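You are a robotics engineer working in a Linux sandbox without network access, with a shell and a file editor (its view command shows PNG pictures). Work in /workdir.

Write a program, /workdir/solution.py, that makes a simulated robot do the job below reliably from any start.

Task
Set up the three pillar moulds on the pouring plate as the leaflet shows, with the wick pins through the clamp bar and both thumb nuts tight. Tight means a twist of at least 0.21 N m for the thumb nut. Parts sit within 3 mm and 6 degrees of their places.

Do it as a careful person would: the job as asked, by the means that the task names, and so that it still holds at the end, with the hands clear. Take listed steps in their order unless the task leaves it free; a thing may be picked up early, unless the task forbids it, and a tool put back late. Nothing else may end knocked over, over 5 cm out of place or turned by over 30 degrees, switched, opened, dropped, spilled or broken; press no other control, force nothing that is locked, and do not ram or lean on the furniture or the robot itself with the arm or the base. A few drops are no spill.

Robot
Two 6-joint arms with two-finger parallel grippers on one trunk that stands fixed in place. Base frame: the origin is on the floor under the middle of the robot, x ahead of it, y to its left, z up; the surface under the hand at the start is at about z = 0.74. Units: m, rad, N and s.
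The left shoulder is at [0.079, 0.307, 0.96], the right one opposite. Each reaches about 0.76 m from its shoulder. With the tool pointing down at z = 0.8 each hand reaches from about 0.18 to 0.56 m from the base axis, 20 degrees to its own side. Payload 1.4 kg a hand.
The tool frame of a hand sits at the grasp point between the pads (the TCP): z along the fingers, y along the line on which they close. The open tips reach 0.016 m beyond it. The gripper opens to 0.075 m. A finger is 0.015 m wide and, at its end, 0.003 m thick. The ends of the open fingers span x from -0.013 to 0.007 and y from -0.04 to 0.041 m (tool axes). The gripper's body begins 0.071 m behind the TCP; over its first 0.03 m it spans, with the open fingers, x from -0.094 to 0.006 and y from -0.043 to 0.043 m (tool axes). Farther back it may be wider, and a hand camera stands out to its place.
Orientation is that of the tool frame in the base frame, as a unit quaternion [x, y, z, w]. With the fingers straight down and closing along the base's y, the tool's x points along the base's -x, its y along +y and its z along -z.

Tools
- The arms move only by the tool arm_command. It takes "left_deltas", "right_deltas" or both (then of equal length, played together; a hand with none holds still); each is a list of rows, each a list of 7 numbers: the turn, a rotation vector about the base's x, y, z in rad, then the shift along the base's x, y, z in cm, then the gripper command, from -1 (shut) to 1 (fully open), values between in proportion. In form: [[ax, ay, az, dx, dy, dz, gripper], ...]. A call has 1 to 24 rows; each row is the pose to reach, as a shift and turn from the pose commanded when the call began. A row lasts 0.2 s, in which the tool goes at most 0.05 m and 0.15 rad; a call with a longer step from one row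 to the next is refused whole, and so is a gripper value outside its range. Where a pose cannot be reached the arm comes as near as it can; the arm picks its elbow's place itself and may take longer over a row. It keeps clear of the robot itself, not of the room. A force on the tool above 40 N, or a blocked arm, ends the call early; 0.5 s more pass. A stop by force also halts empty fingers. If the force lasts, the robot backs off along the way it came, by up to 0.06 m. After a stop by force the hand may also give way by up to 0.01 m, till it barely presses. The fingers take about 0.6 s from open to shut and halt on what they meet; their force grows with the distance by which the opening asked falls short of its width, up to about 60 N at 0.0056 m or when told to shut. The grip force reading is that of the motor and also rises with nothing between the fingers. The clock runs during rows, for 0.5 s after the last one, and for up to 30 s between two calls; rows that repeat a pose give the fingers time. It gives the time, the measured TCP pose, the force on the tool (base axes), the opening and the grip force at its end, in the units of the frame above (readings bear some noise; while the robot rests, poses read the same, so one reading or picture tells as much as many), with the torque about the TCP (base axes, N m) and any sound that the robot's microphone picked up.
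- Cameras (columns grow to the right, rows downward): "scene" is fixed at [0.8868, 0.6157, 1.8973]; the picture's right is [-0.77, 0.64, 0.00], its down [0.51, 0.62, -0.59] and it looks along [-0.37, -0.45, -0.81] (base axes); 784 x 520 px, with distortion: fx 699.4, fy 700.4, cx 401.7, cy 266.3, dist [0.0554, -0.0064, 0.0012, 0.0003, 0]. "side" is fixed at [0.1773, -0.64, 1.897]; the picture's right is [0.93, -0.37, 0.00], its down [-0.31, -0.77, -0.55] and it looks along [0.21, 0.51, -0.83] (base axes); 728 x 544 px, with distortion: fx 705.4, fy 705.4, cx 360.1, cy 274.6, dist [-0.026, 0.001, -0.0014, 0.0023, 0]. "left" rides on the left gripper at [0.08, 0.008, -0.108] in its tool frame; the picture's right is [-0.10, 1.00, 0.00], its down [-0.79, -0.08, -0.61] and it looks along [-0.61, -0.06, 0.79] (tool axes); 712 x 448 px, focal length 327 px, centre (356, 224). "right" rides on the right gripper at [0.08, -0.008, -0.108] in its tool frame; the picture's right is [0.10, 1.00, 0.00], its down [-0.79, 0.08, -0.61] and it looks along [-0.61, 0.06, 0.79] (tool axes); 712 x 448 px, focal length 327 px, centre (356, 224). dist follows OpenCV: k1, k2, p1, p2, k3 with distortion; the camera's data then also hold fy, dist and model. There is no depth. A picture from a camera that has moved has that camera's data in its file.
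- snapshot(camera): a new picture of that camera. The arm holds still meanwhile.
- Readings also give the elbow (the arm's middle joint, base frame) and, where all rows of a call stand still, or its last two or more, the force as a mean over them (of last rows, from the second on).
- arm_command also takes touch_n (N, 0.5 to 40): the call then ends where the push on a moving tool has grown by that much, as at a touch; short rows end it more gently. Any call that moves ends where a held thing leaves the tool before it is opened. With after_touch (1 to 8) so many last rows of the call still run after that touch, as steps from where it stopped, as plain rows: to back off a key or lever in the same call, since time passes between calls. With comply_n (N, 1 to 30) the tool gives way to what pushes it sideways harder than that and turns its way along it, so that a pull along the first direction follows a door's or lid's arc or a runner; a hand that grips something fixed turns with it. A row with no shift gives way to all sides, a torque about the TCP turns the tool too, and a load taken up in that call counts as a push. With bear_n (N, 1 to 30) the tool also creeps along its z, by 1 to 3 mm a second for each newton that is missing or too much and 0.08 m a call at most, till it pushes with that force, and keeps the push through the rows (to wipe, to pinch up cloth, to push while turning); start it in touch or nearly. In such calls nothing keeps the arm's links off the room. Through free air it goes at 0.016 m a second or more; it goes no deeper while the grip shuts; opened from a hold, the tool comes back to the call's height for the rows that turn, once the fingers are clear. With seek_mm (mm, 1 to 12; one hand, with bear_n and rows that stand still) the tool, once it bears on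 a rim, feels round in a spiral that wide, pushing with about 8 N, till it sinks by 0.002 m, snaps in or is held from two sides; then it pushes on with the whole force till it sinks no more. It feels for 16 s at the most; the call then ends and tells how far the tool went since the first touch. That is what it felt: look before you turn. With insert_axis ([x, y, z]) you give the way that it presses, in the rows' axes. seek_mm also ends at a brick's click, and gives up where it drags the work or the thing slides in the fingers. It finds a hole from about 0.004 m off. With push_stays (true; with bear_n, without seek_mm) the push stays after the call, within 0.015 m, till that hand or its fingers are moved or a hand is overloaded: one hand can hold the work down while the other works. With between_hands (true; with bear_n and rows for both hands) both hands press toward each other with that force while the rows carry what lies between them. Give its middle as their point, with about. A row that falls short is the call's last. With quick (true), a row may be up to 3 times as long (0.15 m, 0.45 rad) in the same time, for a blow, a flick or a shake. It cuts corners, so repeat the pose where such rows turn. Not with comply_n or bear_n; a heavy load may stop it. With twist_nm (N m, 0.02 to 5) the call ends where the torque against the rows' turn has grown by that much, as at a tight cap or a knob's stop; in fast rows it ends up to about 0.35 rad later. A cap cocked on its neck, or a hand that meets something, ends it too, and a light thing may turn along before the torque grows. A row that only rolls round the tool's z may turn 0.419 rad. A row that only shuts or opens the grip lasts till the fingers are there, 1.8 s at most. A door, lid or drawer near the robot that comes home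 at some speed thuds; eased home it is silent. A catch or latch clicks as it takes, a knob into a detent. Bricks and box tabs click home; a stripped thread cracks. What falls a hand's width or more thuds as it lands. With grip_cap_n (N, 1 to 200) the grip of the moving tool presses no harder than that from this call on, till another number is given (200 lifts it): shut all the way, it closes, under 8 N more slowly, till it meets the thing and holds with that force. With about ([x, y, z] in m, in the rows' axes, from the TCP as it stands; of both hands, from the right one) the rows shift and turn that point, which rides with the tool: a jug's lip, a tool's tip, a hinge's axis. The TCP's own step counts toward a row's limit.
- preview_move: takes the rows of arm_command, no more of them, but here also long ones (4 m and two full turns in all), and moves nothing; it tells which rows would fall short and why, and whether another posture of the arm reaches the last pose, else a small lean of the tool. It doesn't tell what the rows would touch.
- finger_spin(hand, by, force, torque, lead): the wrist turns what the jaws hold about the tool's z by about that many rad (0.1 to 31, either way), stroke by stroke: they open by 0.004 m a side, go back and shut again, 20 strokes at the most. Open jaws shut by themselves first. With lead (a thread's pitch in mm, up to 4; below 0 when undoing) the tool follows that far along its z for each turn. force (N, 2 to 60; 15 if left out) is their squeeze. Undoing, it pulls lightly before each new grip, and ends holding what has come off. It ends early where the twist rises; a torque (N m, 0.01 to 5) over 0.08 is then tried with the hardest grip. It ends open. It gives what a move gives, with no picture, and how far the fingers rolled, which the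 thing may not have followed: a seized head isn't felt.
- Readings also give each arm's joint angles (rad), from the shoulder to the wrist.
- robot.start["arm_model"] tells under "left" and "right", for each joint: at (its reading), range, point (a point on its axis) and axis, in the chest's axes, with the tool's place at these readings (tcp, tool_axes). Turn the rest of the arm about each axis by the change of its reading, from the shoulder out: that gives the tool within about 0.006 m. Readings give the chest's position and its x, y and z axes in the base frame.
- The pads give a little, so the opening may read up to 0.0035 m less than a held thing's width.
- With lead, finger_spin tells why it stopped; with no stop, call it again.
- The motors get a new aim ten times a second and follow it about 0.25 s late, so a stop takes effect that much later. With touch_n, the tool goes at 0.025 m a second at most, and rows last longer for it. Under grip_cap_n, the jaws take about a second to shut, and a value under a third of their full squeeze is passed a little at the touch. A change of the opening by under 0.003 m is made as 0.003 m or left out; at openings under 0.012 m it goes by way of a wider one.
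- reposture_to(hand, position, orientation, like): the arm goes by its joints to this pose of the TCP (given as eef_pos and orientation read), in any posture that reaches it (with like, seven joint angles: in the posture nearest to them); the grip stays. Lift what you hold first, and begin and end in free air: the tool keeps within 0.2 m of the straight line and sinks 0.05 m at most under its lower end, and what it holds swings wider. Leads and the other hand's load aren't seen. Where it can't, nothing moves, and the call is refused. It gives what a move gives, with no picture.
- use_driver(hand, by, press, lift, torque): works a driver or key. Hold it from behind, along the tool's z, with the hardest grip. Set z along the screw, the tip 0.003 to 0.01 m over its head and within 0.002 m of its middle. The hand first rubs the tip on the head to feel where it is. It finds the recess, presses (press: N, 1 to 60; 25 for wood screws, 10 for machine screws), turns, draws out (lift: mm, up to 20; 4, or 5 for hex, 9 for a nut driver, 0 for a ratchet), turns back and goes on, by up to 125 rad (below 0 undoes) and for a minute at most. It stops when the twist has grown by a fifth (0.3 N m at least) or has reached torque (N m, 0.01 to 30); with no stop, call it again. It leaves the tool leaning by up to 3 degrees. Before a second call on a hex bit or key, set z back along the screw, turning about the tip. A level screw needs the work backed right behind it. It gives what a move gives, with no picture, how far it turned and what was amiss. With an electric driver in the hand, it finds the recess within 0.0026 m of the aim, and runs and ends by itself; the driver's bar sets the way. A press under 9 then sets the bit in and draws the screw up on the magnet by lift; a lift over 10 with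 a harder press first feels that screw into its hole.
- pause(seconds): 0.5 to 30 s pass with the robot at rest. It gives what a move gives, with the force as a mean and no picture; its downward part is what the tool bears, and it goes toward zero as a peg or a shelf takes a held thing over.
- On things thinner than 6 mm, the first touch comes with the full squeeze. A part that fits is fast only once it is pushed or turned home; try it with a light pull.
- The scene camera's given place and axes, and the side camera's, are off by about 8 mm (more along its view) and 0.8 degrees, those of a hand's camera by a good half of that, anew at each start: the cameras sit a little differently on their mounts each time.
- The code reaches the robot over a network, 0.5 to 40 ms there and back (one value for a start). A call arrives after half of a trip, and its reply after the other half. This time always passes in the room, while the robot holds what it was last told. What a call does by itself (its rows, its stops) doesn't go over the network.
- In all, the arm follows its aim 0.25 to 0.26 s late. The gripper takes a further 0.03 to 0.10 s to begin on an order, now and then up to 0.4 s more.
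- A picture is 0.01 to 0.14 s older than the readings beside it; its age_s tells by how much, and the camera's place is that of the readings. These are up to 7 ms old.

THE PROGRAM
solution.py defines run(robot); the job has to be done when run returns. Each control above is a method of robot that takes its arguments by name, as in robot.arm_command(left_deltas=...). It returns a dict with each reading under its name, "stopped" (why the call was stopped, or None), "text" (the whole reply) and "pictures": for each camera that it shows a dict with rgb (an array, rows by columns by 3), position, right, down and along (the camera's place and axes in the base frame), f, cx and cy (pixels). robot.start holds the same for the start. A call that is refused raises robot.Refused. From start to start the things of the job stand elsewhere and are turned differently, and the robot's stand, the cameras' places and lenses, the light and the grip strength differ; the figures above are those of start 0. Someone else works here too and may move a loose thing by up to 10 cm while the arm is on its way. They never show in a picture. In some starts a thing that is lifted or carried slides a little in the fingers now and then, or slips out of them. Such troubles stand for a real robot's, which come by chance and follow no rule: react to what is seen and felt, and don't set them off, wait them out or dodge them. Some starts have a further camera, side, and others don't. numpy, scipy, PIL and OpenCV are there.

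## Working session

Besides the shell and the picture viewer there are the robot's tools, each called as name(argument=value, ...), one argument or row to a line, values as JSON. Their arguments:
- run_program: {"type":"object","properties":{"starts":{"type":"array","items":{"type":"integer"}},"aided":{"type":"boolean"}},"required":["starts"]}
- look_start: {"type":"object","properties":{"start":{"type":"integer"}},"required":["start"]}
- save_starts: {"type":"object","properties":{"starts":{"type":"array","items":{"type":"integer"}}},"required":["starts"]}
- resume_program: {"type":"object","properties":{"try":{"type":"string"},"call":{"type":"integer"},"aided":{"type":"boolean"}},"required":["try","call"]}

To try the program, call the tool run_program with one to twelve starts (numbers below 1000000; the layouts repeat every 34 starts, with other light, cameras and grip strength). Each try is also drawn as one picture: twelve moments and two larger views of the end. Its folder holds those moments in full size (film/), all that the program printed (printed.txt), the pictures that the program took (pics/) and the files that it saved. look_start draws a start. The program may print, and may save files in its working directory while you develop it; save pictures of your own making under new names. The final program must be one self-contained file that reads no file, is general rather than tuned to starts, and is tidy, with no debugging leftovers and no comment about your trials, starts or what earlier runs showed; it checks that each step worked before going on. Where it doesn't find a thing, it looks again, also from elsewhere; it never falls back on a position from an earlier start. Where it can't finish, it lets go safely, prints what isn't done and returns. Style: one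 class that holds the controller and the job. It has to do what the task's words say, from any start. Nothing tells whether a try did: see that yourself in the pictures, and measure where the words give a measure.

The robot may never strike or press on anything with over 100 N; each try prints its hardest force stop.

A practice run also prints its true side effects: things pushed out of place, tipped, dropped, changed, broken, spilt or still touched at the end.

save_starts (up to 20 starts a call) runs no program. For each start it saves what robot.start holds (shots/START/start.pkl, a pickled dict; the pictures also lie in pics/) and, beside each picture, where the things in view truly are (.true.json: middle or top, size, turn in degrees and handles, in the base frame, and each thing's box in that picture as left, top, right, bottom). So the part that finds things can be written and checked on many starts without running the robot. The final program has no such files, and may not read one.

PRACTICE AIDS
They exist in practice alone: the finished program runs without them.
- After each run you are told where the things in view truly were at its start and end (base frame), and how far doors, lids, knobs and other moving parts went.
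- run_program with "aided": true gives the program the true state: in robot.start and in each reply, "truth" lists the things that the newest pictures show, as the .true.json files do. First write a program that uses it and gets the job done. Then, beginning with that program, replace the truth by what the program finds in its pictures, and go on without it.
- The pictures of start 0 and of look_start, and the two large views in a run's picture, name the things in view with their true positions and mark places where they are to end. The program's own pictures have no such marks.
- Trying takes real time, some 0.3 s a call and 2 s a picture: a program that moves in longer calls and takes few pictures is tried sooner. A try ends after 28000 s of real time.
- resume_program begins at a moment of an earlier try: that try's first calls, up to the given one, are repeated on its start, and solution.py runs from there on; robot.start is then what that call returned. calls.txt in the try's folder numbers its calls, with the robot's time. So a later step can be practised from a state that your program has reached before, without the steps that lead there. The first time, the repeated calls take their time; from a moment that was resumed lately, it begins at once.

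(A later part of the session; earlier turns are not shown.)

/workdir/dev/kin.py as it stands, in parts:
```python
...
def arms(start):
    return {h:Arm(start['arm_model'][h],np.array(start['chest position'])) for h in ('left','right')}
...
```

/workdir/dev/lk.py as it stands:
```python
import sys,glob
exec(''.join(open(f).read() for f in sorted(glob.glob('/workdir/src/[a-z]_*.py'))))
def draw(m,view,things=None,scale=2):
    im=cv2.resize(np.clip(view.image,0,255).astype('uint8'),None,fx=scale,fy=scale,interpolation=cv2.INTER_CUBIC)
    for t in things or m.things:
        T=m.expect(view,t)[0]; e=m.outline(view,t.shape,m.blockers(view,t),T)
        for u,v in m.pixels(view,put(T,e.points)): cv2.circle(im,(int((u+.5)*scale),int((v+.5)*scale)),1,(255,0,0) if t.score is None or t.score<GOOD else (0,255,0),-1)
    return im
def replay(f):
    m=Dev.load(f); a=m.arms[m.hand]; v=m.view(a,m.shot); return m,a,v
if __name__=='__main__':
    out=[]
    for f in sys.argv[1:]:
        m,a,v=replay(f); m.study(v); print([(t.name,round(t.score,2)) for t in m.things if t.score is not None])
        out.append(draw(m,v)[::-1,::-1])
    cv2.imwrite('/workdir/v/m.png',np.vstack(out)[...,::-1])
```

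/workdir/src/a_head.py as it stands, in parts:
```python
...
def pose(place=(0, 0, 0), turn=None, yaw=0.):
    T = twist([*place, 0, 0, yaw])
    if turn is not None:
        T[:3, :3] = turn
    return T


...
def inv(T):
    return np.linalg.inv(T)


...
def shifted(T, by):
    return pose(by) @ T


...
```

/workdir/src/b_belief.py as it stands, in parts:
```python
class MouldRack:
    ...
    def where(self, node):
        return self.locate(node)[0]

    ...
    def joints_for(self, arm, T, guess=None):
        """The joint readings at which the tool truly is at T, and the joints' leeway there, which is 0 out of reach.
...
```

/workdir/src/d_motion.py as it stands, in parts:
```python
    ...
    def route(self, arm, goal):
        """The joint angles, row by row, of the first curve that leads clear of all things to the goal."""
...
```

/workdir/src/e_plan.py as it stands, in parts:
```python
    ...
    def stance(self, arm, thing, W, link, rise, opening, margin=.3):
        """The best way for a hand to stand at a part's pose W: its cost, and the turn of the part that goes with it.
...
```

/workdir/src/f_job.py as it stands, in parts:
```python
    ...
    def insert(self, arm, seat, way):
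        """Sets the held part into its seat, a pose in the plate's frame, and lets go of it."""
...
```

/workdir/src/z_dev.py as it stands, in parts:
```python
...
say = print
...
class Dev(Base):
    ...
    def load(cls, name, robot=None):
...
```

```bash
cd /workdir; for s in 50 57 48; do echo == $s; awk '/STEP 1/{f=1} /STEP 2/{f=0} f' runs/049_start$s/log.txt | grep -v "   cmp" | cut -c1-190; done; cat dev/fake.py
```

```text
== 50
STEP 1 plate within reach
 grasp clamp bar 1.5 left 0
  look 28 left t=108.5 [-2.6 -0.2 -0.4] [-0.1 -0.1 -0.3] ppl1.07 cba1.14 0.3 
  look 30 left t=110.3 [-0.  -0.1 -0.1] [ 0.1  0.  -0.1] ppl1.00 cba1.13 0.2 
  jaws 21.4 51.8
 TROUBLE 33 114.0 RuntimeError('the clamp bar cannot be put down')
STEP 1 plate within reach
 grasp clamp bar 0.9 left 0
  look 35 left t=128.1 [ 0.7 -0.1 -0.3] [0.2 0.2 0.1] ppl1.08 cba0.43 0.3  slid [0. 0. 0.] [0. 0. 0.]
  FORGET clamp bar [442. 316. 842.] 0.429003889918613
 TROUBLE 35 128.1 RuntimeError('the clamp bar is not where it was')
  look 37 left t=133.8 [ 0.7 -0.4 -0.5] [-0.   0.1 -0.1] ppl1.13 hse1.02 0.2  slid [0. 0. 0.] [0. 0. 0.]
  finds [('clamp bar', 0.74, [442.0, 316.0]), ('clamp bar', 0.74, [442.0, 316.0]), ('clamp bar', 0.74, [442.0, 316.0]), ('clamp bar', 0.74, [442.0, 316.0])] 69
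  fallen [] 69
STEP 1 plate within reach
 grasp clamp bar 2.1 left -10
  look 39 left t=153.5 [-0.3  0.2  0.1] [ 0.1 -0.1  0.1] ppl1.08 cba1.14 0.2  slid [0. 0. 0.] [0. 0. 0.]
  look 41 left t=155.2 [-0.5 -1.3 -0. ] [ 0.  -0.1 -0.1] ppl0.99 cba1.11 0.2  slid [0. 0. 0.] [0. 0. 0.]
  jaws 21.4 51.8
  look 46 left t=161.4 [ 1.7  0.1 -0.4] [0.  0.1 0.1] ppl1.03 cba1.11 0.1  slid [ 0.3 -0.  -0.2] [-0.   0.1  0. ]
  look 52 left t=168.6 [ 1.2 -0.6 -0.6] [-0.1 -0.   0. ] ppl1.07 rtu1.10 cba1.13 0.5 
 grasp plate 2.6 left 0
  look 55 left t=175.4 [-1.1 -1.4 -0.8] [0. 0. 0.] ppl1.08 0.2 
  look 57 left t=177.2 [-0.6 -0.4  0.3] [0.1 0.1 0.1] ppl0.99 0.2 
   pull [-6. -0. -2.] [-4.1 -0.7 -7.4] [0.1 1.4 0.2] [4.0, 1.4, 7.0]
  look 63 left t=187.9 [-0.7  0.5  0.2] [-0.  -0.   0.1] ppl1.10 htu1.09 hse1.03 stu1.08 1.3 
 TROUBLE 63 187.9 RuntimeError('the plate stands too far off')
STEP 1 plate within reach
 grasp plate 2.1 left 0
  look 65 left t=200.4 [-0.6 -0.1 -0.1] [-0.1 -0.  -0.2] ppl1.08 sse1.05 rtu1.04 0.3 
  look 67 left t=202.3 [-0.4 -0.4  0.4] [-0. -0. -0.] ppl0.97 0.2 
  settle True 5 [[0.1, 0.1, -1.0]] sag [-2.  2. -4.  3. -1. -0.] fr [3. 6. 4. 5. 4. 3.]
   pull [-6. -0. -2.] [-6.4 -0.6 -1.7] [0.1 1.1 0.4] [5.7, 0.1, 2.1]
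   pull [-7. -0. -3.] [-2.2  0.3 -2.6] [ 0.  -0.1  0.1] [6.5, 0.8, 4.1]
  look 78 left t=215.4 [ 0.2  0.4 -0.1] [-0.  0. -0.] ppl0.89 htu1.09 hse1.02 stu1.08 1.4 
  look 80 left t=219.3 [0.7 0.3 0.3] [ 0.1 -0.1  0.1] htu1.07 stu1.04 cba1.09 0.1 
  look 82 left t=234.8 [-0.2  0.2  0.3] [-0.1  0.  -0.2] htu1.07 hse1.00 stu1.07 0.1 
  finds [('plate', 0.64, [505.0, 284.0]), ('plate', 0.64, [505.0, 285.0]), ('plate', 0.54, [505.0, 285.0]), ('plate', 0.54, [505.0, 285.0])] 111
CHECKPOINT stage 2 call 82 t=234.8 cpu=111 clock=09:39:29
STEP 10 round tube at the round pocket
 grasp round tube 1.4 left 40
  look 300 left t=579.3 [ 0.3  0.4 -0.2] [0.1 0.  0.1] rtu1.05 tnu0.99 tnu1.03 0.1 
  look 302 left t=581.0 [-0.8 -1.2 -0.6] [ 0.1 -0.  -0.1] rtu1.03 tnu1.00 tnu0.98 0.2 
  jaws 49.2 35.7
  look 307 left t=590.6 [-0.5 -0.6  0.8] [-0.1 -0.   0. ] stu1.09 rtu1.04 ppl1.08 0.2  slid [-0.3 -0.  -0.2] [-0.  -0.3  0. ]
  look 309 left t=593.0 [-0.3 -0.4  1. ] [ 0.1  0.1 -0.1] htu1.02 stu1.05 rtu1.07 ppl1.01 rse0.92 0.3  slid [ 0.  -0.  -0.1] [ 0.  0. -0.]
  look 311 left t=594.3 [0.1 0.1 0.2] [-0.   0.   0.1] htu1.02 stu1.04 rtu1.05 ppl0.99 rse0.92 0.3  slid [ 0.  0. -0.] [-0.  0.  0.]
  look 317 left t=603.8 [ 0.1 -0.   0.6] [-0.1 -0.   0. ] htu0.75 stu0.97 rtu1.04 ppl0.91 0.3  slid [-0.  -0.  -0.1] [-0.  0.  0.]
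    off [ 0.3 -0.3 -1.7] [-0.   0.4 -0.4] [[-0.1, 0.9, 7.3]]
    off [ 0.3 -0.3 -1.7] [-0.   0.4 -0.4] [[-0.1, 0.9, 7.3]]
  look 321 left t=608.2 [-0.8  0.   0.7] [ 0.1  0.2 -0.1] htu1.06 stu1.08 rtu1.08 ppl1.05 0.3 
    off [-0.  -0.2 -0.3] [-0.   0.3 -0. ] []
CHECKPOINT stage 11 call 321 t=608.2 cpu=174 clock=09:50:54
STEP 11 clamp bar on
 grasp clamp bar 2.2 left 0
  look 323 left t=614.5 [ 0.2 -0.9  0.5] [ 0.3 -0.2 -0. ] stu1.08 rtu1.06 cba1.13 ppl1.03 0.2 
  look 325 left t=616.3 [-0.2 -0.5  0.5] [ 0.1 -0.1 -0.1] stu1.07 rtu1.01 cba1.10 ppl0.90 0.2 
  jaws 21.4 52.4
  look 332 left t=630.9 [ 0.1 -0.3 -0.2] [ 0.1 -0.   0. ] wpi0.82 stu1.08 rtu1.07 cba1.11 ppl1.13 0.2  slid [0.5 0.  0.1] [-0.   0.1 -0. ]
  look 334 left t=633.9 [ 0.2 -0.1 -0.5] [ 0.  -0.2 -0. ] rtu1.05 cba1.10 ppl1.05 0.2  slid [ 0.1  0.  -0.1] [-0.  0.  0.]
  settle True 7 [[-0.6, 0.2, -0.4], [0.5, 0.2, -0.1]] sag [-2. -7.  5. -5. -3. -2.] fr [1. 6. 2. 4. 3. 2.]
    off [ 0.4  0.5 23. ] [-0.  -0.2 -0. ] [[1.3, 0.3, -0.6]]
    off [ 0.3  0.5 14.1] [-0. -0. -0.] [[0.9, -0.4, 0.0]]
  look 348 left t=654.3 [0.1 0.3 0. ] [-0.  -0.1  0. ] rtu0.98 cba1.00 ppl1.14 0.2  slid [ 0.1  0.  -0.1] [-0.   0.1  0. ]
    off [-0.   0.6  0.3] [-0.1 -0.1 -0.2] [[0.3, 1.3, 9.6]]
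    off [-0.   0.6  0.3] [-0.1 -0.1 -0.2] [[0.3, 1.3, 9.6]]
  look 352 left t=658.3 [ 0.1  0.3 -1.5] [ 0.2 -0.1  0.1] htu0.96 rtu0.95 cba1.04 ppl1.05 0.5 
    off [-0.2  0.4  0.8] [-0.3 -0.1  0. ] []
CHECKPOINT stage 12 call 352 t=658.3 cpu=177 clock=09:52:27
STEP 12 collar on the left stud
 grasp collar 2.0 left 20
  look 355 left t=667.3 [ 0.5  0.3 -0.3] [0.  0.1 0.1] tnu0.94 cco1.05 tnu0.97 cco1.10 0.2 
  look 357 left t=669.1 [ 0.4  0.3 -0.3] [0.  0.1 0. ] tnu0.96 cco0.93 tnu0.96 cco1.06 0.1 
  jaws 20.4 35.5
  look 365 left t=687.1 [0.1 0.  0.2] [-0.2  0.1  0. ] htu0.97 rtu0.98 cco1.06 cba1.03 ppl1.05 0.3  slid [-0.9 -0.  -0.9] [-0.   0.5  0. ]
  look 367 left t=689.0 [ 0.1 -0.5  0.3] [-0.   0.1 -0. ] htu1.03 rtu1.02 cco1.05 cba1.05 ppl1.00 0.2  slid [ 0.1  0.  -0.2] [-0.   0.2  0. ]
    off [ 0.2 -0.8 10.1] [ 0.  -0.2 -0.1] [[-0.2, 0.0, -0.4]]
  look 371 left t=693.2 [ 0.2 -0.5  0.1] [ 0.   0.1 -0. ] htu1.03 rtu1.01 cco1.03 cba1.09 ppl1.03 0.2  slid [ 0. -0. -0.] [-0. -0.  0.]
    off [ 1.  -0.4 -0. ] [ 0.1 -0.3 -0. ] [[-0.2, 0.1, 1.3]]
    off [ 1.  -0.4 -0. ] [ 0.1 -0.3 -0. ] [[-0.2, 0.1, 1.3]]
  look 375 left t=697.3 [-0.2  0.2  0.3] [-0.1  0.1 -0. ] htu1.00 rtu0.98 cco1.01 cba1.07 ppl1.02 0.2 
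    off [ 0.4 -0.4  0.4] [0.1 0.2 0. ] []
CHECKPOINT stage 13 call 375 t=697.3 cpu=181 clock=09:53:20
STEP 13 collar on the right stud
 grasp collar 2.1 left 20
  look 378 left t=704.5 [-0.2  0.5 -0.4] [0.1 0.1 0.1] tnu0.94 cco1.08 tnu0.98 0.1 
  look 380 left t=706.2 [ 0.2  0.  -0.3] [-0.  0. -0.] tnu0.96 cco1.07 tnu0.97 0.1 
  jaws 20.4 36.7
  look 385 left t=715.6 [ 0.3 -0.5 -0.6] [-0.2  0.1 -0.1] stu1.00 cco1.07 cba1.00 ppl1.01 0.2  slid [ 0.2 -0.  -0.3] [ 0.   0.9 -0. ]
  look 387 left t=716.8 [-0.1 -0.3 -0.5] [-0.   0.1 -0.2] stu1.01 cco1.08 tnu1.00 cba1.02 ppl1.00 0.2  slid [ 0.1  0.  -0.2] [ 0.   0.3 -0. ]
    off [-0.2 -0.3 10.3] [-0.1 -0.1 -0.2] [[0.5, 1.1, -0.6]]
  look 392 left t=721.7 [ 0.1 -0.4  0.2] [-0.  0.  0.] stu1.01 cco1.02 tnu0.98 cba1.07 ppl1.08 0.2  slid [ 0.1  0.  -0.1] [0.  0.2 0. ]
    off [0.2 0.1 1.1] [ 0.  0. -0.] [[0.6, 0.2, 0.9]]
    off [0.2 0.1 1.1] [ 0.  0. -0.] [[0.6, 0.2, 0.9]]
  look 396 left t=725.7 [ 0.3  0.4 -0.4] [-0.   0.1  0. ] stu1.00 cco1.04 cba1.06 ppl1.09 0.2 
    off [-0.1 -0.   0.1] [-0.  -0.2 -0. ] []
CHECKPOINT stage 14 call 396 t=725.7 cpu=184 clock=09:53:59
STEP 14 thumb nut on the left stud
 grasp thumb nut 1.6 left 30
  look 398 left t=729.8 [ 0.4  0.9 -0.4] [0.1 0.  0. ] tnu0.95 tnu1.00 0.1 
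  look 400 left t=731.5 [ 0.2  0.9 -1. ] [ 0.1  0.  -0. ] tnu1.00 0.1 
  jaws 28.8 36.2
  look 407 left t=748.7 [-0.3  0.4  0.1] [-0.   0.1  0. ] htu0.98 rtu1.00 tnu0.95 cco0.99 cba1.05 ppl1.01 0.3  slid [-0.2 -0.  -0.2] [-0.  -0.4  0. ]
  look 409 left t=750.1 [ 0.1 -0.4  0.3] [-0.   0.1 -0. ] htu0.99 rtu0.97 tnu0.97 cco0.99 cba1.06 ppl1.02 0.3  slid [-0. -0.  0.] [-0. -0.  0.]
  look 413 left t=754.2 [ 0.5 -0.2  0.9] [ 0.  -0.1 -0. ] htu1.01 rtu0.99 tnu0.94 cco0.96 cba1.08 ppl1.01 0.3  slid [0. 0. 0.] [ 0.  0. -0.]
    off [0.9 0.3 2. ] [ 0.2 -0.1  0. ] [[0.5, 0.0, 7.4]]
    off [0.9 0.3 2. ] [ 0.2 -0.1  0. ] [[0.5, 0.0, 7.4]]
  look 417 left t=758.4 [-0.1 -0.1 -0.3] [-0.1  0.2 -0. ] htu0.96 stu1.08 rtu1.02 tnu1.03 cco0.95 cba1.09 ppl1.06 0.3 
    off [0.4 0.1 2.2] [-0.2 -0.2  0. ] []
CHECKPOINT stage 15 call 417 t=758.4 cpu=188 clock=09:54:59
STEP 15 thumb nut on the right stud
 grasp thumb nut 2.1 left 40
  look 419 left t=764.4 [ 0.2  0.7 -0.3] [0.1 0.  0. ] tnu1.00 0.1 
  look 421 left t=766.1 [ 0.3  0.6 -0.5] [0. 0. 0.] tnu0.94 0.1 
  jaws 29.0 35.1
  look 428 left t=777.2 [-0.2 -0.4 -0.2] [ 0.1  0.  -0.1] tnu0.97 cco0.98 cba1.04 0.2  slid [-0.8 -0.  -0.7] [ 0.  0. -0.]
  look 430 left t=778.8 [-0.  -0.3  0.2] [ 0. -0. -0.] tnu0.96 cco0.99 cba1.03 0.2  slid [ 0. -0. -0.] [ 0. -0. -0.]
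  look 435 left t=783.5 [ 0.4 -0.5  1.2] [ 0. -0. -0.] tnu0.96 cco1.01 cba1.01 0.2  slid [-0. -0.  0.] [-0.   0.1  0. ]
    off [ 0.9 -0.3  1.8] [0.1 0.  0. ] [[-0.3, -0.5, 6.3]]
    off [ 0.9 -0.3  1.8] [0.1 0.  0. ] [[-0.3, -0.5, 6.3]]
  look 439 left t=787.5 [-0.2 -0.1 -0.2] [ 0.  0. -0.] tnu1.00 cco1.02 cba1.03 0.2 
    off [ 0.3 -0.   2.1] [-0.3 -0.   0. ] []
CHECKPOINT stage 16 call 439 t=787.5 cpu=191 clock=09:55:51
STEP 16 left nut run down
 swing left 3.5 [ 90. -60.] 10
  look 442 left t=795.0 [-0.1 -0.2 -0.1] [ 0.  -0.   0.1] tnu1.03 cco1.03 cba1.00 0.2 
  jaws 29.0 35.7
    twist 0.02 yaw 120 h 7.3 [0.9, 0.7, 0.2] 29.0 [(0.896, -49.0), (0.896, -79.0)]
  look 449 left t=807.2 [-0.1 -0.4 -0.3] [-0. -0. -0.] htu1.00 tnu1.02 cco0.99 cba1.03 0.1 
  jaws 29.0 35.9
    twist 0.05 yaw 120 h 7.1 [0.1, 1.2, 0.1] 28.8 [(0.895, 161.0), (0.896, -79.0)]
  look 454 left t=818.2 [ 0.   0.1 -0.1] [ 0. -0.  0.] htu0.91 tnu1.03 cco1.02 cba1.00 0.2 
  jaws 29.0 36.1
    twist 0.05 yaw 120 h 6.5 [0.9, -0.3, 0.3] 28.8 [(0.895, 11.0), (0.896, -79.0)]
  look 461 left t=829.8 [-0.2 -0.1 -0.3] [ 0. -0. -0.] tnu1.03 cco1.03 cba0.95 0.1 
  jaws 29.0 36.3
    twist 0.01 yaw 120 h 5.8 [0.7, 0.6, 0.0] 29.0 [(0.894, -139.0), (0.896, -79.0)]
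  look 466 left t=841.0 [-0.2  0.1 -0.2] [0. 0. 0.] tnu1.01 cco1.03 cba1.00 0.1 
  jaws 29.0 36.3
    twist 0.04 yaw 120 h 5.4 [-0.2, -0.8, 0.4] 28.8 [(0.894, 71.0), (0.896, -79.0)]
  look 472 left t=852.4 [-0.  -0.1 -0.1] [ 0.  0. -0.] tnu1.01 cco1.04 cba1.02 0.2 
  jaws 29.0 35.7
    twist 0.00 yaw 120 h 4.8 [1.1, 0.6, 1.5] 28.8 [(0.893, -79.0), (0.896, -79.0)]
  look 477 left t=864.5 [ 0.7 -0.2  0.1] [ 0. -0. -0.] htu0.97 tnu1.03 cco1.01 cba0.95 0.1 
  jaws 29.0 36.3
    twist 0.02 yaw 120 h 4.6 [-0.2, -0.9, -0.7] 29.0 [(0.893, 131.0), (0.896, -79.0)]
  look 483 left t=877.7 [-0.1  0.1  0.1] [ 0. -0. -0.] htu0.99 tnu1.02 cco1.02 cba1.00 0.1 
  jaws 29.0 36.6
    twist 0.03 yaw 120 h 3.9 [0.4, -0.4, 0.0] 28.8 [(0.892, -19.0), (0.896, -79.0)]
  look 489 left t=890.0 [ 0.2  0.  -0.2] [ 0. -0. -0.] tnu1.02 cco1.04 cba1.07 0.1 
  jaws 29.0 36.2
    twist 0.02 yaw 120 h 3.3 [0.8, 0.6, 1.2] 29.0 [(0.892, -168.0), (0.896, -79.0)]
  look 494 left t=900.5 [-0.3 -0.3 -0.1] [ 0.  0. -0.] htu0.96 tnu1.01 cco1.06 cba0.98 0.1 
  jaws 29.0 35.4
    twist 0.02 yaw 120 h 3.2 [-1.7, -1.5, -0.3] 29.0 [(0.891, 42.0), (0.896, -79.0)]
  look 500 left t=911.3 [ 0.3 -0.1  0.2] [ 0. -0.  0.] htu0.97 tnu1.03 cco1.01 cba1.01 0.1 
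  jaws 29.0 36.3
    twist 0.04 yaw 120 h 2.8 [-0.3, 0.4, -0.6] 29.0 [(0.891, -108.0), (0.896, -79.0)]
  look 507 left t=923.2 [-0.5  0.8  0. ] [ 0. -0.  0.] htu0.80 tnu1.02 cco0.88 cba0.77 0.1 
  jaws 29.0 36.1
    twist 0.03 yaw 120 h 1.8 [0.0, -0.4, 0.6] 29.0 [(0.89, 102.0), (0.896, -79.0)]
  look 514 left t=936.4 [ 0.1 -0.7  0.1] [ 0.  -0.  -0.1] htu0.99 tnu1.02 cco1.02 cba1.03 0.1 
  jaws 29.0 36.3
    twist 0.06 yaw 120 h 1.7 [0.6, 0.1, 0.5] 29.0 [(0.89, -48.0), (0.896, -79.0)]
  look 519 left t=947.2 [0.  0.3 0.4] [ 0. -0. -0.] htu1.01 tnu1.05 cco1.00 cba1.00 0.1 
  jaws 29.0 36.5
    twist 0.03 yaw 120 h 1.2 [1.3, 0.9, 0.0] 29.0 [(0.889, 162.0), (0.896, -79.0)]
  look 526 left t=961.0 [-0.  -0.3  0. ] [ 0.  0. -0.] htu1.00 tnu1.03 cco1.07 cba1.02 0.2 
  look 528 left t=963.0 [-0.1  1.1  0.5] [0.1 0.  0. ] tnu1.03 cba0.72 0.1 
CHECKPOINT stage 17 call 528 t=963.0 cpu=195 clock=10:03:34
STEP 17 right nut run down
 swing left 3.1 [ 42. -78.] 20
  look 530 left t=967.5 [0.4 1.3 0.2] [-0.2 -0.1  0.1] htu0.95 stu1.02 rtu0.98 tnu0.98 cco0.99 cba0.99 ppl1.07 0.3 
  jaws 28.6 34.6
    twist 0.04 yaw 102 h 7.2 [-1.2, 0.0, -1.8] 28.6 [(0.889, 12.0), (0.896, -79.0)]
  look 536 left t=978.3 [ 0.2  0.8 -0.2] [-0.1 -0.  -0. ] htu1.02 stu1.05 rtu0.95 tnu0.98 cco0.98 tnu0.97 cba1.02 ppl1.08 0.3 
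  jaws 28.6 36.6
    twist 0.04 yaw 102 h 7.1 [-1.2, 0.3, 0.0] 28.6 [(0.889, 12.0), (0.895, 162.0)]
  look 542 left t=988.0 [0.1 0.6 0.2] [-0. -0.  0.] htu1.01 stu1.07 rtu0.96 tnu0.97 cco1.03 tnu0.94 cco0.99 cba1.00 ppl1.08 0.3 
  jaws 28.6 35.5
    twist 0.04 yaw 102 h 6.7 [3.5, -0.4, 0.3] 28.6 [(0.889, 12.0), (0.895, 42.0)]
  look 547 left t=998.4 [ 0.2  0.4 -0. ] [-0.  0. -0.] htu1.02 stu1.05 rtu0.99 tnu0.97 cco0.98 tnu0.97 cba1.02 ppl1.10 0.3 
  jaws 28.6 36.2
    twist 0.01 yaw 103 h 6.3 [-0.5, 0.5, 0.1] 28.6 [(0.889, 12.0), (0.894, -78.0)]
  look 552 left t=1008.6 [0.3 0.3 0.1] [ 0. -0.  0.] htu0.98 stu1.05 rtu0.93 tnu1.01 cco1.02 tnu0.94 cba0.99 ppl1.08 0.3 
  jaws 28.6 36.2
    twist 0.00 yaw 102 h 5.9 [-0.7, 0.3, 0.2] 28.6 [(0.889, 12.0), (0.894, 162.0)]
  look 558 left t=1018.4 [-0.   0.  -0.1] [-0.1  0.  -0. ] htu1.02 stu1.06 rtu0.98 tnu0.99 cco1.03 tnu0.93 cba1.01 ppl1.08 0.3 
  jaws 28.3 35.9
    twist 0.04 yaw 102 h 5.5 [0.6, -0.2, 1.2] 28.3 [(0.889, 12.0), (0.893, 42.0)]
  look 563 left t=1029.0 [0.1 0.6 0. ] [-0.  -0.1 -0. ] htu1.03 stu1.07 rtu0.99 tnu0.97 cco1.04 tnu0.95 cba1.07 ppl1.10 0.3 
  jaws 28.6 35.4
    twist 0.01 yaw 102 h 5.1 [0.0, -0.5, -0.7] 28.6 [(0.889, 12.0), (0.893, -78.0)]
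  look 568 left t=1039.6 [ 0.   0.5 -0.3] [-0.1  0.1  0. ] htu1.00 stu1.06 rtu0.99 tnu1.01 cco1.04 tnu0.95 cba1.02 ppl1.09 0.3 
  jaws 28.3 35.8
    twist 0.02 yaw 102 h 4.7 [-0.9, -0.9, 0.1] 28.3 [(0.889, 12.0), (0.893, 162.0)]
  look 573 left t=1049.8 [0.1 0.4 0.2] [-0.  -0.1 -0. ] htu0.99 stu1.06 rtu0.94 tnu0.97 cco1.03 tnu0.99 cba1.03 ppl1.08 0.3 
  jaws 28.3 35.0
    twist 0.02 yaw 102 h 4.3 [-0.1, 0.2, 1.2] 28.3 [(0.889, 12.0), (0.892, 42.0)]
  look 578 left t=1059.1 [0.2 0.6 0. ] [-0.  -0.1  0. ] htu1.03 stu1.07 rtu0.96 tnu0.97 cco1.02 tnu0.97 cco0.99 cba1.02 ppl1.08 0.3 
  jaws 28.6 35.9
    twist 0.07 yaw 103 h 3.9 [-0.1, 0.0, 0.0] 28.6 [(0.889, 12.0), (0.892, -78.0)]
  look 583 left t=1069.9 [0.1 0.4 0.1] [-0.1  0.   0. ] htu1.00 stu1.06 rtu0.99 tnu0.99 cco1.03 tnu0.98 cba1.02 ppl1.08 0.3 
  jaws 28.6 35.8
    twist 0.03 yaw 102 h 3.4 [-0.8, -1.2, -0.2] 28.6 [(0.889, 12.0), (0.891, 163.0)]
  look 588 left t=1081.2 [0.2 0.4 0.2] [-0.1 -0.1  0. ] htu1.03 stu1.05 rtu0.97 tnu0.99 cco1.04 tnu0.95 cba1.01 ppl1.09 0.3 
  jaws 28.3 35.7
    twist 0.04 yaw 102 h 2.9 [-1.5, 0.9, -1.0] 28.3 [(0.889, 12.0), (0.891, 42.0)]
  look 593 left t=1091.7 [ 0.2  0.6 -0. ] [0. 0. 0.] htu1.01 stu1.07 rtu0.95 tnu0.98 cco1.08 tnu0.94 cba1.02 ppl1.08 0.3 
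  jaws 28.6 35.5
    twist 0.00 yaw 102 h 2.7 [0.1, 0.3, 0.1] 28.6 [(0.889, 12.0), (0.891, -78.0)]
  look 598 left t=1103.1 [0.1 0.3 0.1] [-0.1  0.   0. ] htu0.99 stu1.07 rtu0.98 tnu0.98 cco1.04 tnu0.97 cco0.93 cba1.01 ppl1.08 0.4 
  jaws 28.6 35.9
    twist 0.05 yaw 102 h 2.2 [1.8, 0.2, -0.7] 28.6 [(0.889, 12.0), (0.89, 162.0)]
< truncated lines 216-596 >
...off [ 0.7 -0.1  2.5] [0.  0.3 0. ] []
CHECKPOINT stage 15 call 369 t=587.7 cpu=100 clock=09:49:54
STEP 15 thumb nut on the right stud
 grasp thumb nut 1.5 right 20
  look 371 right t=593.9 [-1.   0.4 -0.6] [0.1 0.1 0. ] tnu1.00 0.1 
  look 373 right t=595.5 [-0.5 -0.5 -0.7] [-0.  0.  0.] tnu1.04 0.1 
  settle True 4 [[0.7, -0.8, 0.6]] sag [ -0.   6. -12.   4.   1.  -1.] fr [2. 9. 7. 2. 4. 3.]
  jaws 28.9 35.3
  look 381 right t=607.3 [-0.1 -0.  -0.4] [-0.   0.1 -0.1] ppl1.12 cba1.03 htu0.93 rtu1.06 cco0.99 stu1.10 tnu1.02 0.3  slid [-0.2  0.  -0.1] [ 0.  -0.3 -0. ]
  look 383 right t=609.0 [0.1 0.1 0. ] [-0.1  0.  -0. ] ppl1.11 cba1.03 htu0.98 rtu1.03 cco0.91 stu1.11 tnu1.01 tnu0.89 0.4  slid [ 0.1 -0.  -0.1] [ 0.  0. -0.]
  look 389 right t=614.6 [0.2 0.  0.7] [ 0.1 -0.1 -0.1] ppl1.10 cba1.05 htu1.00 rtu1.04 cco0.94 stu1.09 tnu1.00 tnu0.90 0.4  slid [ 0.  -0.  -0.1] [-0.  -0.1  0. ]
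    off [0.4 0.4 1.9] [-0.  -0.2  0.1] [[0.9, -0.6, 7.3]]
    off [0.4 0.4 1.9] [-0.  -0.2  0.1] [[0.9, -0.6, 7.3]]
  look 393 right t=619.3 [-0.5  0.7 -0.3] [-0.1  0.1  0.1] ppl1.06 cba1.01 htu0.95 rtu0.98 cco0.97 stu1.07 tnu1.01 0.3 
    off [0.4 0.1 1.8] [ 0.1  0.2 -0. ] []
CHECKPOINT stage 16 call 393 t=619.3 cpu=104 clock=09:50:48
STEP 16 left nut run down
 swing left 2.9 [ 45. -75.] 20
  look 397 left t=631.3 [-0.2  1.  -0.6] [-0.1 -0.1  0.1] ppl1.05 cba1.02 htu1.02 tnu1.02 cco1.01 0.2 
  jaws 28.9 35.3
    twist 0.04 yaw 105 h 7.8 [-0.4, 0.6, -0.3] 28.9 [(0.896, -52.0), (0.896, -66.0)]
  look 403 left t=642.4 [-0.3 -0.2 -0.8] [ 0.1  0.  -0.1] ppl1.07 cba1.04 htu1.02 tnu1.04 cco0.91 0.2 
  jaws 28.9 34.9
    twist 0.03 yaw 105 h 7.6 [-3.8, 0.7, -0.1] 28.5 [(0.895, -172.0), (0.896, -66.0)]
  look 408 left t=652.2 [0.1 0.  0.1] [ 0. -0. -0.] ppl1.07 cba1.05 htu0.98 tnu1.05 cco0.99 0.2 
  jaws 28.5 34.9
    twist -0.01 yaw 105 h 7.0 [-1.2, -0.1, -0.2] 28.5 [(0.895, 70.0), (0.896, -66.0)]
  look 413 left t=661.2 [0.1 0.6 0.1] [-0.1 -0.1  0.1] ppl1.07 cba1.06 htu1.01 tnu1.04 cco0.98 0.2 
  jaws 28.5 34.6
    twist 0.01 yaw 105 h 6.7 [-2.3, -0.8, 0.4] 28.5 [(0.895, -49.0), (0.896, -66.0)]
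  look 418 left t=671.3 [ 0.  -0.6  0. ] [-0. -0. -0.] ppl1.02 cba0.99 htu1.02 tnu1.05 cco0.94 0.2 
  jaws 28.5 34.8
    twist 0.03 yaw 105 h 6.1 [-0.3, 0.4, -0.1] 28.5 [(0.894, -169.0), (0.896, -66.0)]
  look 423 left t=681.3 [-0.1  0.7 -0.5] [ 0. -0.  0.] ppl1.06 cba1.03 htu1.03 tnu1.03 cco0.94 0.2 
  jaws 28.5 35.2
    twist 0.00 yaw 105 h 6.0 [-1.1, 0.2, -0.9] 28.5 [(0.894, 73.0), (0.896, -66.0)]
  look 428 left t=690.1 [0.1 0.9 0.1] [-0. -0.  0.] ppl1.09 cba1.08 htu1.02 tnu1.02 cco0.99 0.2 
  jaws 28.5 34.8
    twist 0.05 yaw 106 h 5.3 [2.3, -0.3, 2.5] 28.5 [(0.893, -46.0), (0.896, -66.0)]
  look 433 left t=699.9 [ 0.  -0.1 -0.3] [-0. -0.  0.] ppl1.06 cba1.05 htu1.00 tnu1.02 cco0.95 0.2 
  jaws 28.5 34.3
    twist 0.05 yaw 105 h 5.0 [0.5, 0.6, -0.2] 28.5 [(0.893, -166.0), (0.896, -66.0)]
  look 438 left t=710.1 [-0.2  0.3  0.3] [-0.1 -0.1 -0. ] ppl1.00 cba1.07 htu1.02 tnu1.02 cco0.97 0.2 
  jaws 28.5 35.6
    twist 0.03 yaw 105 h 4.5 [-0.9, 1.8, 0.3] 28.5 [(0.893, 75.0), (0.896, -66.0)]
  look 443 left t=719.1 [-0.1  0.2 -0.2] [-0. -0.  0.] ppl1.07 cba1.07 htu1.01 tnu1.01 cco0.98 0.2 
  jaws 28.5 35.4
    twist 0.01 yaw 105 h 4.1 [-1.0, 0.6, 0.2] 28.5 [(0.892, -45.0), (0.896, -66.0)]
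  look 448 left t=728.5 [0.1 0.4 0. ] [-0. -0.  0.] ppl1.09 cba1.05 htu1.04 tnu1.02 cco1.00 0.2 
  jaws 28.5 35.6
    twist 0.06 yaw 105 h 3.6 [-1.0, 1.4, 0.7] 28.5 [(0.892, -164.0), (0.896, -66.0)]
  look 453 left t=737.4 [-0.2  0.4 -0. ] [-0.  -0.1 -0. ] ppl1.04 cba1.05 htu1.02 tnu1.02 cco0.99 0.2 
  jaws 28.5 35.1
    twist 0.02 yaw 105 h 3.2 [0.1, 0.2, -0.2] 28.5 [(0.891, 76.0), (0.896, -66.0)]
  look 458 left t=748.0 [ 0.1  0.  -0.3] [-0.  0.  0.] ppl1.07 cba1.05 htu1.05 tnu1.01 cco0.98 0.2 
  jaws 28.5 35.6
    twist 0.01 yaw 105 h 2.8 [0.4, -0.2, 1.3] 28.5 [(0.891, -44.0), (0.896, -66.0)]
  look 463 left t=757.1 [ 0.1  0.1 -0.2] [-0. -0. -0.] ppl1.06 cba1.07 htu1.06 tnu1.01 cco1.03 0.2 
  jaws 28.5 35.0
    twist 0.02 yaw 106 h 2.3 [1.8, -0.3, 1.1] 28.5 [(0.89, -163.0), (0.896, -66.0)]
  look 469 left t=767.8 [-0.3  0.4 -0.4] [-0. -0. -0.] ppl1.02 cba1.04 htu1.03 tnu1.01 cco1.01 0.2 
  jaws 28.5 34.7
    twist -0.01 yaw 105 h 2.0 [0.6, 0.9, -0.7] 28.5 [(0.89, 77.0), (0.896, -66.0)]
  look 474 left t=778.3 [0.1 0.2 0.1] [-0. -0. -0.] ppl1.05 cba1.07 htu1.05 tnu0.99 cco1.08 0.2 
  jaws 28.5 35.7
    twist 0.02 yaw 105 h 1.5 [-3.3, -0.4, 0.5] 28.5 [(0.89, -43.0), (0.896, -66.0)]
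  look 479 left t=787.7 [-0.5  0.1  0.1] [-0.1 -0.   0. ] ppl1.05 cba1.04 htu1.02 tnu1.01 cco1.03 0.2 
  jaws 28.5 35.2
    twist 0.05 yaw 105 h 1.2 [-2.5, -0.6, -0.7] 28.5 [(0.889, -163.0), (0.896, -66.0)]
  look 484 left t=796.9 [0.4 0.5 0.2] [-0.  -0.   0.1] ppl1.05 cba1.04 htu1.06 tnu0.98 cco1.07 0.2 
  look 486 left t=798.9 [-0.3  0.6 -0.5] [-0.  0.  0.] ppl1.05 cba1.00 htu0.93 tnu0.98 cco1.10 0.2 
CHECKPOINT stage 17 call 486 t=798.9 cpu=110 clock=09:58:44
STEP 17 right nut run down
 swing right 2.6 [ 85. -35.] 30
  look 490 right t=812.1 [ 0.3 -0.7 -0.2] [-0.2 -0.1 -0.1] ppl0.99 cba0.94 htu0.99 rtu0.95 cco1.06 stu1.03 tnu0.97 0.3 
  settle True 4 [[0.0, 0.5, 0.0]] sag [-1. -2. -7.  5. -0. -0.] fr [2. 9. 5. 2. 4. 2.]
  jaws 28.5 34.6
    twist 0.08 yaw 145 h 7.3 [-4.5, -2.6, -0.1] 28.1 [(0.889, 78.0), (0.896, -66.0)]
  look 499 right t=825.7 [-0.3  0.6  0.5] [-0.1  0.   0.1] ppl1.04 cba0.99 htu0.96 rtu1.00 cco0.98 stu1.03 tnu0.98 0.2 
  jaws 28.1 34.8
    twist 0.02 yaw 145 h 6.9 [-0.1, -1.2, 0.3] 28.1 [(0.889, 78.0), (0.895, 175.0)]
  look 505 right t=836.6 [-0.4  0.4  0.3] [-0.1  0.   0.1] ppl1.06 cba0.98 htu0.98 rtu0.93 cco1.00 stu1.09 tnu0.96 0.2 
  jaws 28.5 34.7
    twist 0.04 yaw 145 h 6.6 [-1.4, -1.1, -0.6] 28.5 [(0.889, 78.0), (0.895, 55.0)]
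  look 510 right t=845.8 [0.2 0.2 0.1] [-0.1 -0.   0. ] ppl1.06 cba1.01 htu0.96 rtu0.96 cco0.99 stu1.06 tnu0.97 0.2 
  jaws 28.1 34.9
    twist 0.01 yaw 145 h 6.2 [-2.9, -1.5, 0.2] 28.1 [(0.889, 78.0), (0.894, -65.0)]
  look 515 right t=856.0 [-0.   0.2  0.3] [-0.1 -0.   0. ] ppl1.04 cba1.00 htu0.97 rtu0.93 cco1.02 stu1.05 tnu0.96 0.2 
  jaws 28.1 34.5
    twist 0.02 yaw 145 h 5.8 [2.3, 1.1, 1.3] 28.1 [(0.889, 78.0), (0.894, 176.0)]
  look 520 right t=866.1 [-0.2  0.3  0.1] [-0. -0.  0.] ppl1.06 cba1.01 htu0.99 rtu0.98 cco1.02 stu1.06 tnu0.99 0.2 
  jaws 28.5 35.4
    twist 0.06 yaw 145 h 5.4 [-0.5, 0.0, 0.0] 28.5 [(0.889, 78.0), (0.893, 56.0)]
  look 526 right t=876.7 [-0.1  0.3  0.3] [-0.1 -0.   0. ] ppl1.05 cba1.03 htu0.99 rtu1.05 cco1.07 stu1.04 tnu0.98 0.2 
  jaws 28.5 34.4
    twist 0.04 yaw 145 h 5.0 [-0.5, -1.0, -1.2] 28.5 [(0.889, 78.0), (0.893, -64.0)]
  look 531 right t=885.6 [-0.   0.   0.2] [-0.1  0.   0.1] ppl1.04 cba1.03 htu0.94 rtu0.97 cco1.07 stu1.09 tnu0.97 0.3 
  jaws 28.5 34.9
    twist 0.06 yaw 145 h 4.5 [-0.5, -0.8, -0.3] 28.5 [(0.889, 78.0), (0.893, 176.0)]
  look 536 right t=896.0 [ 0.1 -0.1  0.4] [ 0.  -0.1 -0.1] ppl1.04 cba1.01 htu0.99 rtu0.93 cco1.05 stu1.06 tnu0.98 0.3 
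  jaws 28.5 35.3
    twist 0.04 yaw 145 h 4.1 [-1.5, -1.5, -0.7] 28.5 [(0.889, 78.0), (0.892, 56.0)]
  look 541 right t=906.0 [-0.3  0.3 -0.2] [-0.1  0.1  0.1] ppl1.06 cba1.02 htu0.98 rtu0.92 cco1.02 stu1.07 tnu0.99 0.3 
  jaws 28.5 35.2
    twist 0.02 yaw 145 h 3.8 [-1.2, -1.0, 0.2] 28.5 [(0.889, 78.0), (0.892, -63.0)]
  look 547 right t=915.8 [ 0.5 -0.8 -0.3] [ 0.  -0.  -0.1] ppl0.98 cba1.00 htu1.00 rtu0.91 cco1.03 stu1.09 tnu0.97 0.2 
  jaws 28.5 35.2
    twist 0.02 yaw 145 h 3.2 [-0.9, -0.4, 0.0] 28.5 [(0.889, 78.0), (0.891, 177.0)]
  look 553 right t=927.3 [-0.5  0.6  0.7] [-0.1  0.   0.1] ppl1.07 cba1.01 htu0.94 rtu1.06 cco1.02 stu1.06 tnu0.97 0.3 
  jaws 28.1 34.5
    twist 0.06 yaw 145 h 2.9 [-3.7, -2.3, 1.1] 28.1 [(0.889, 78.0), (0.891, 57.0)]
  look 558 right t=936.5 [-0.1  0.3  0.2] [-0.  -0.   0.1] ppl1.08 cba1.01 htu1.00 rtu1.02 cco1.06 stu1.07 tnu1.00 0.3 
  jaws 28.5 34.4
    twist 0.03 yaw 145 h 2.5 [1.0, 0.5, -0.5] 28.5 [(0.889, 78.0), (0.891, -63.0)]
  look 563 right t=947.1 [0.1 0.2 0. ] [-0.1  0.   0. ] ppl1.05 cba1.00 htu0.94 rtu0.92 cco1.08 stu1.06 tnu0.97 0.3 
  jaws 28.5 34.7
    twist 0.06 yaw 145 h 2.1 [-0.4, -0.4, 1.1] 28.5 [(0.889, 78.0), (0.89, 177.0)]
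  look 569 right t=956.8 [-0.1  0.2  0.4] [-0.  -0.   0.1] ppl1.06 cba0.98 htu0.99 rtu0.99 cco1.09 stu1.09 tnu0.97 0.3 
  jaws 28.1 34.9
    twist 0.04 yaw 145 h 1.6 [-0.4, -0.4, 0.9] 28.1 [(0.889, 78.0), (0.89, 57.0)]
  look 574 right t=967.4 [-0.1 -0.6 -0.5] [-0.   0.  -0.1] ppl1.05 cba1.02 htu1.00 rtu0.99 cco1.06 stu1.06 tnu0.99 0.3 
  jaws 28.5 34.2
    twist 0.04 yaw 145 h 1.3 [-2.0, -0.4, 0.6] 28.5 [(0.889, 78.0), (0.889, -63.0)]
  look 579 right t=976.4 [-0.   0.9  0.6] [-0.  -0.   0.1] ppl1.05 cba0.99 htu0.98 rtu1.00 cco1.12 stu1.06 tnu0.96 0.3 
  jaws 28.5 34.8
    twist -0.04 yaw 145 h 0.8 [0.9, 0.1, -0.1] 28.5 [(0.889, 78.0), (0.889, 177.0)]
  look 584 right t=987.4 [-0.   0.3 -0.1] [-0. -0.  0.] ppl1.03 cba1.01 htu0.95 rtu0.94 cco1.10 stu1.04 tnu0.95 0.3 
  jaws 28.5 34.8
   ! 586 993.5 stopped in row 12 (right hand): the torque grew by the amount asked; the commanded pose is now the measured one {} [522. -87. 899.] 28.5
    twist -0.02 yaw 180 h 0.5 [0.6, 0.0, 1.0] 28.5 [(0.889, 78.0), (0.888, 57.0)]
    twist 0.20 yaw 177 h 0.5 [2.6, 0.9, 1.1] 28.5 [(0.889, 78.0), (0.888, 57.0)]
  look 590 right t=997.4 [ 0.4 -1.2  0.6] [0.  0.2 0.1] ppl1.11 cba1.06 htu1.05 rtu1.09 cco1.13 stu1.04 tnu1.01 0.3 
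CHECKPOINT stage 18 call 590 t=997.4 cpu=117 clock=10:08:30
STEP 18 left nut tight
 swing left 2.9 [ 45. -75.] 20
  ANCHOR 591
  ANCHOR 593
  look 595 left t=1009.6 [ 0.2  0.6 -0. ] [-0.   0.1  0. ] ppl1.04 cba1.03 htu0.97 tnu0.98 cco1.06 0.2 
  jaws 28.5 34.3
    twist 0.06 yaw 105 h 0.6 [0.9, 0.2, -0.4] 28.5 [(0.889, 78.0), (0.888, -30.0)]
  look 603 left t=1022.5 [-0.2  0.6 -0.1] [-0.  -0.1 -0. ] ppl1.07 cba1.03 htu1.05 tnu1.00 cco1.03 0.2 
  jaws 28.5 34.9
   ! 607 1027.9 stopped in row 5 (left hand): the torque grew by the amount asked; the commanded pose is now the measured one {} [525. 173. 896.] 28.5
    twist 0.00 yaw -164 h 0.4 [-1.2, 0.0, 0.9] 28.5 [(0.888, -42.0), (0.888, -30.0)]
    twist 0.25 yaw -166 h 0.4 [-0.2, 0.2, -3.2] 28.5 [(0.888, -42.0), (0.888, -30.0)]
    twist 0.27 yaw -169 h 0.4 [2.1, -0.1, 0.5] 28.5 [(0.888, -42.0), (0.888, -30.0)]
    twist 0.30 yaw -173 h 0.4 [3.1, -0.5, -0.4] 28.5 [(0.888, -42.0), (0.888, -30.0)]
    twist 0.50 yaw -176 h 0.4 [0.1, -1.8, -1.2] 28.5 [(0.888, -42.0), (0.888, -30.0)]
  look 614 left t=1033.9 [-0.1  0.3 -0. ] [0.  0.  0.1] ppl1.00 cba1.02 htu1.00 rtu1.04 stu1.04 tnu0.98 cco1.04 0.3 
CHECKPOINT stage 19 call 614 t=1033.9 cpu=118 clock=10:10:00
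STEP 19 right nut tight
 swing right 2.7 [ 85. -35.] 30
  ANCHOR 615
  ANCHOR 617
  look 620 right t=1049.0 [ 0.2 -0.9  0.1] [-0.1 -0.1 -0.1] ppl1.04 cba0.99 htu0.94 rtu0.93 cco1.12 stu1.04 tnu0.97 0.2 
  jaws 28.5 59.3
    twist 0.38 yaw -97 h 0.2 [2.4, 0.1, -1.2] 28.5 [(0.888, -83.0), (0.888, -30.0)]
  look 626 right t=1055.2 [1.  0.9 0.5] [-0.1  0.   0.2] ppl1.02 cba1.03 rtu0.99 cco1.09 stu1.05 tnu1.02 0.2 
CHECKPOINT stage 20 call 626 t=1055.2 cpu=119 clock=10:10:24
"""Offline smoke test: perfect kinematics, no pictures."""
import sys,json,glob; sys.path.insert(0,'/workdir/dev')
from t2 import layout
exec(''.join(open(f).read() for f in sorted(glob.glob('/workdir/src/[a-z]_*.py'))))
import collections,inspect
names=collections.Counter(l.split('def ')[1].split('(')[0] for f in sorted(glob.glob('/workdir/src/[b-y]_*.py')) for l in open(f) if l.startswith('    def '))
assert max(names.values())==1,names.most_common(2)
FRICTION*=0; STIFFNESS=STIFFNESS*1e9
class Robot:
    class Refused(Exception): pass
    def __init__(s,start): s.start=start; s.r={k:v for k,v in start.items() if k!='pictures'}; s.r['stopped']=None; s.n=0; s.low=99
    def reposture_to(s,**k): s.r=dict(s.r,stopped=None); return s.r
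    def arm_command(s,left_deltas=None,right_deltas=None,**o):
        m=s.m; hand='left' if left_deltas else 'right'; arm=m.arms[hand]; rows=np.array(left_deltas or right_deltas)
        assert len(rows)<=24 and np.abs(rows[:,6]).max()<=1
        P=np.array([moved(arm.aim,np.r_[10*r[3:6],r[:3]]) for r in rows]); st=gap(np.r_[[arm.aim],P[:-1]],P); k=3 if o.get('quick') else 1
        assert np.linalg.norm(st[:,:3],axis=1).max()<=50*k and np.linalg.norm(st[:,3:],axis=1).max()<=.15*k
        q=arm.q
        for T in P: q,miss=m.backward(arm,T,q,arm.limits,8)
        r=s.r=dict(s.r); T=m.forward(arm,q)[0]
        r[hand+'_eef_pos']=T[:3,3]/1000; r[hand+'_orientation']=Rotation.from_matrix(T[:3,:3]).as_quat(); j=np.zeros(7); j[JOINTS]=q; r[hand+'_joint angles']=j
        w=(rows[-1,6]+1)/2*OPEN; r[hand+'_wrist_torque']=[0,0,0]; r[hand+'_ft_force']=[0,0,0]
        r[hand+'_finger_force']=5
        if w<1:
            p=put(T,PAD[None])[0]; t=arm.load or m.aimed; w=t.shape.width-.5
            if t.placed and t.name=='thumb nut':
                t.T[2,3]+=gap(arm.reading,T)[5]*1.25/2/np.pi; r[hand+'_wrist_torque']=[0,0,max(0,(130.2-t.T[2,3])*2)]
                if 'twist_nm' in o and t.T[2,3]<130.1: t.T[2,3]=130.1; r['stopped']='the torque grew'
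                else: r['stopped']=None
        else: r['stopped']=None
        r[hand+'_width']=w/1000; r['time_s']=round(r['time_s']+.2*len(rows)+.5,1); s.n+=1
        return r
class Fake(Base):
    def look(s,arm):
        for t in s.things: t.score=1.
        return Record(aligned=True)
    def survey(s): pass
    def screw(s,nut,*a): s.aimed=nut; super().screw(nut,*a)
    def approach(s,t,p):
        s.aimed=t
        s.log.append(f"{t.name[0]}{t.name.split()[-1][0]}{p.arm.hand[0].upper()}{np.arctan2(p.link[0,2],-p.link[2,2])/DEG:.0f}" if p.cost<np.inf else 'INF'); super().approach(t,p)
    def swing(s,p):
        w=super().swing(p); s.log.append(f"~{w.arm.hand[0].upper()}{np.arccos(-w.link[2,2])/DEG:.0f}/{np.ptp(w.yaws)/DEG:.0f}"); return w
    def attempt(s,step):
        def logged():
            try: return step()
            except RuntimeError as e: s.log.append(f'<<{e}>>'); raise
        return super().attempt(logged)
def world(k,cls=Fake):
    s0=pickle.load(open(f'/workdir/shots/{k}/start.pkl','rb'))
    tr=sum((json.load(open(f))['things'] for f in glob.glob(f'/workdir/shots/{k}/pics/*.true.json')),[])
    r=Robot(s0); m=r.m=cls(r); m.log=[]
    for n,T in layout(tr):
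        if n=='board': continue
        if n=='clamp bar':
            b=[t for t in tr if t['name']==n]
            if b: T=pose([*(1000*np.array(b[0]['centre'][:2])),751],yaw=b[0]['yaw']*DEG)
        t=m.add_thing(NM(n),T,m.resting(30,20))
    m.plate=m.things[0]; m.site=m.where(m.plate)
    return m
if __name__=='__main__':
  for k in [int(a) for a in sys.argv[1:]] or range(34):
    m=world(k); t0=time.time(); m.run()
    print(k,m.site[:2,3].round(),'pull',round(np.linalg.norm((m.site-m.where(m.plate))[:2,3])),'calls',m.robot.n,'t',m.reply['time_s'],'cpu',round(time.time()-t0),' '.join(m.log),flush=True)
```

```bash
cd /workdir; cat > dev/g3.py <<'E'
import sys; sys.path.insert(0,'/workdir/dev')
from lk import *
m=Dev.load('/workdir/runs/049_start50/tr_33.pkl'); arm=m.arms['left']; bar=arm.load
say('plate',m.where(m.plate)[:3,3].round(),'bar',m.where(bar)[:3,3].round(),'q',arm.q.round(2))
for pull in (12,24,36,48,60,72):
    W=m.where(m.plate)@pose([0,-pull-115,0])
    c,turn=m.stance(arm,bar,W,inv(bar.T),20,28)
    ok=None
    if turn is not None:
        goal,lee=m.joints_for(arm,shifted(W@turn@inv(bar.T),[0,0,20])); ok=(lee.min().round(2),m.route(arm,goal) is not None, goal.round(2))
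    say(pull,W[:3,3].round(),round(c,2),ok)
E
python3 dev/g3.py; for s in 57 48; do echo == $s; awk '/STEP 1 /{f=1} /STEP 2 /{f=0} f' runs/049_start$s/log.txt | grep -v "   cmp\|  look" | cut -c1-170; done; (python3 dev/fake.py > dev/fake_out.txt 2>&1 &)
```

```text
plate [562. 286. 751.] bar [442. 316. 771.] q [ 0.09  0.64  1.78  0.74  1.57 -1.36]
12 [435. 281. 751.] inf None
24 [423. 280. 751.] inf None
36 [411. 280. 751.] inf None
48 [399. 279. 751.] inf None
60 [387. 279. 751.] inf None
72 [375. 278. 751.] inf None
== 57
STEP 1 plate within reach
 grasp clamp bar 1.4 left 0
  jaws 21.3 54.2
 grasp plate 1.9 left 0
  settle True 8 [[-1.1, -0.5, -1.6]] sag [-1. -2. -1.  3. -1. -2.] fr [2. 6. 3. 3. 4. 3.]
   pull [-6.  0. -2.] [-1.7  0.3 -8. ] [-0.1  0.4  0.1] [6.6, 0.3, 3.2]
 TROUBLE 61 158.8 RuntimeError('the plate stands too far off')
STEP 1 plate within reach
 grasp plate 1.7 left 0
   pull [-6.  0. -2.] [-4.3  0.3 -1.3] [-0.1  1.5  0.1] [6.9, 0.0, 1.9]
CHECKPOINT stage 2 call 71 t=180.2 cpu=70 clock=09:37:55
== 48
STEP 1 plate within reach
 grasp plate 2.6 left 0
   pull [-5.  0. -4.] [-5.3 -0.9 -0.1] [ 0.6  0.8 -0.4] [7.5, -0.9, 2.1]
   ! 33 104.2 stopped in row 2 (left hand): the arm was blocked (hand on something outside); the commanded pose is now the measured one {} [581.  43. 775.] 75.1
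 TROUBLE 33 104.2 RuntimeError('the left arm was stopped')
  ANCHOR 35
STEP 1 plate within reach
CHECKPOINT stage 2 call 37 t=109.9 cpu=49 clock=09:35:05
```

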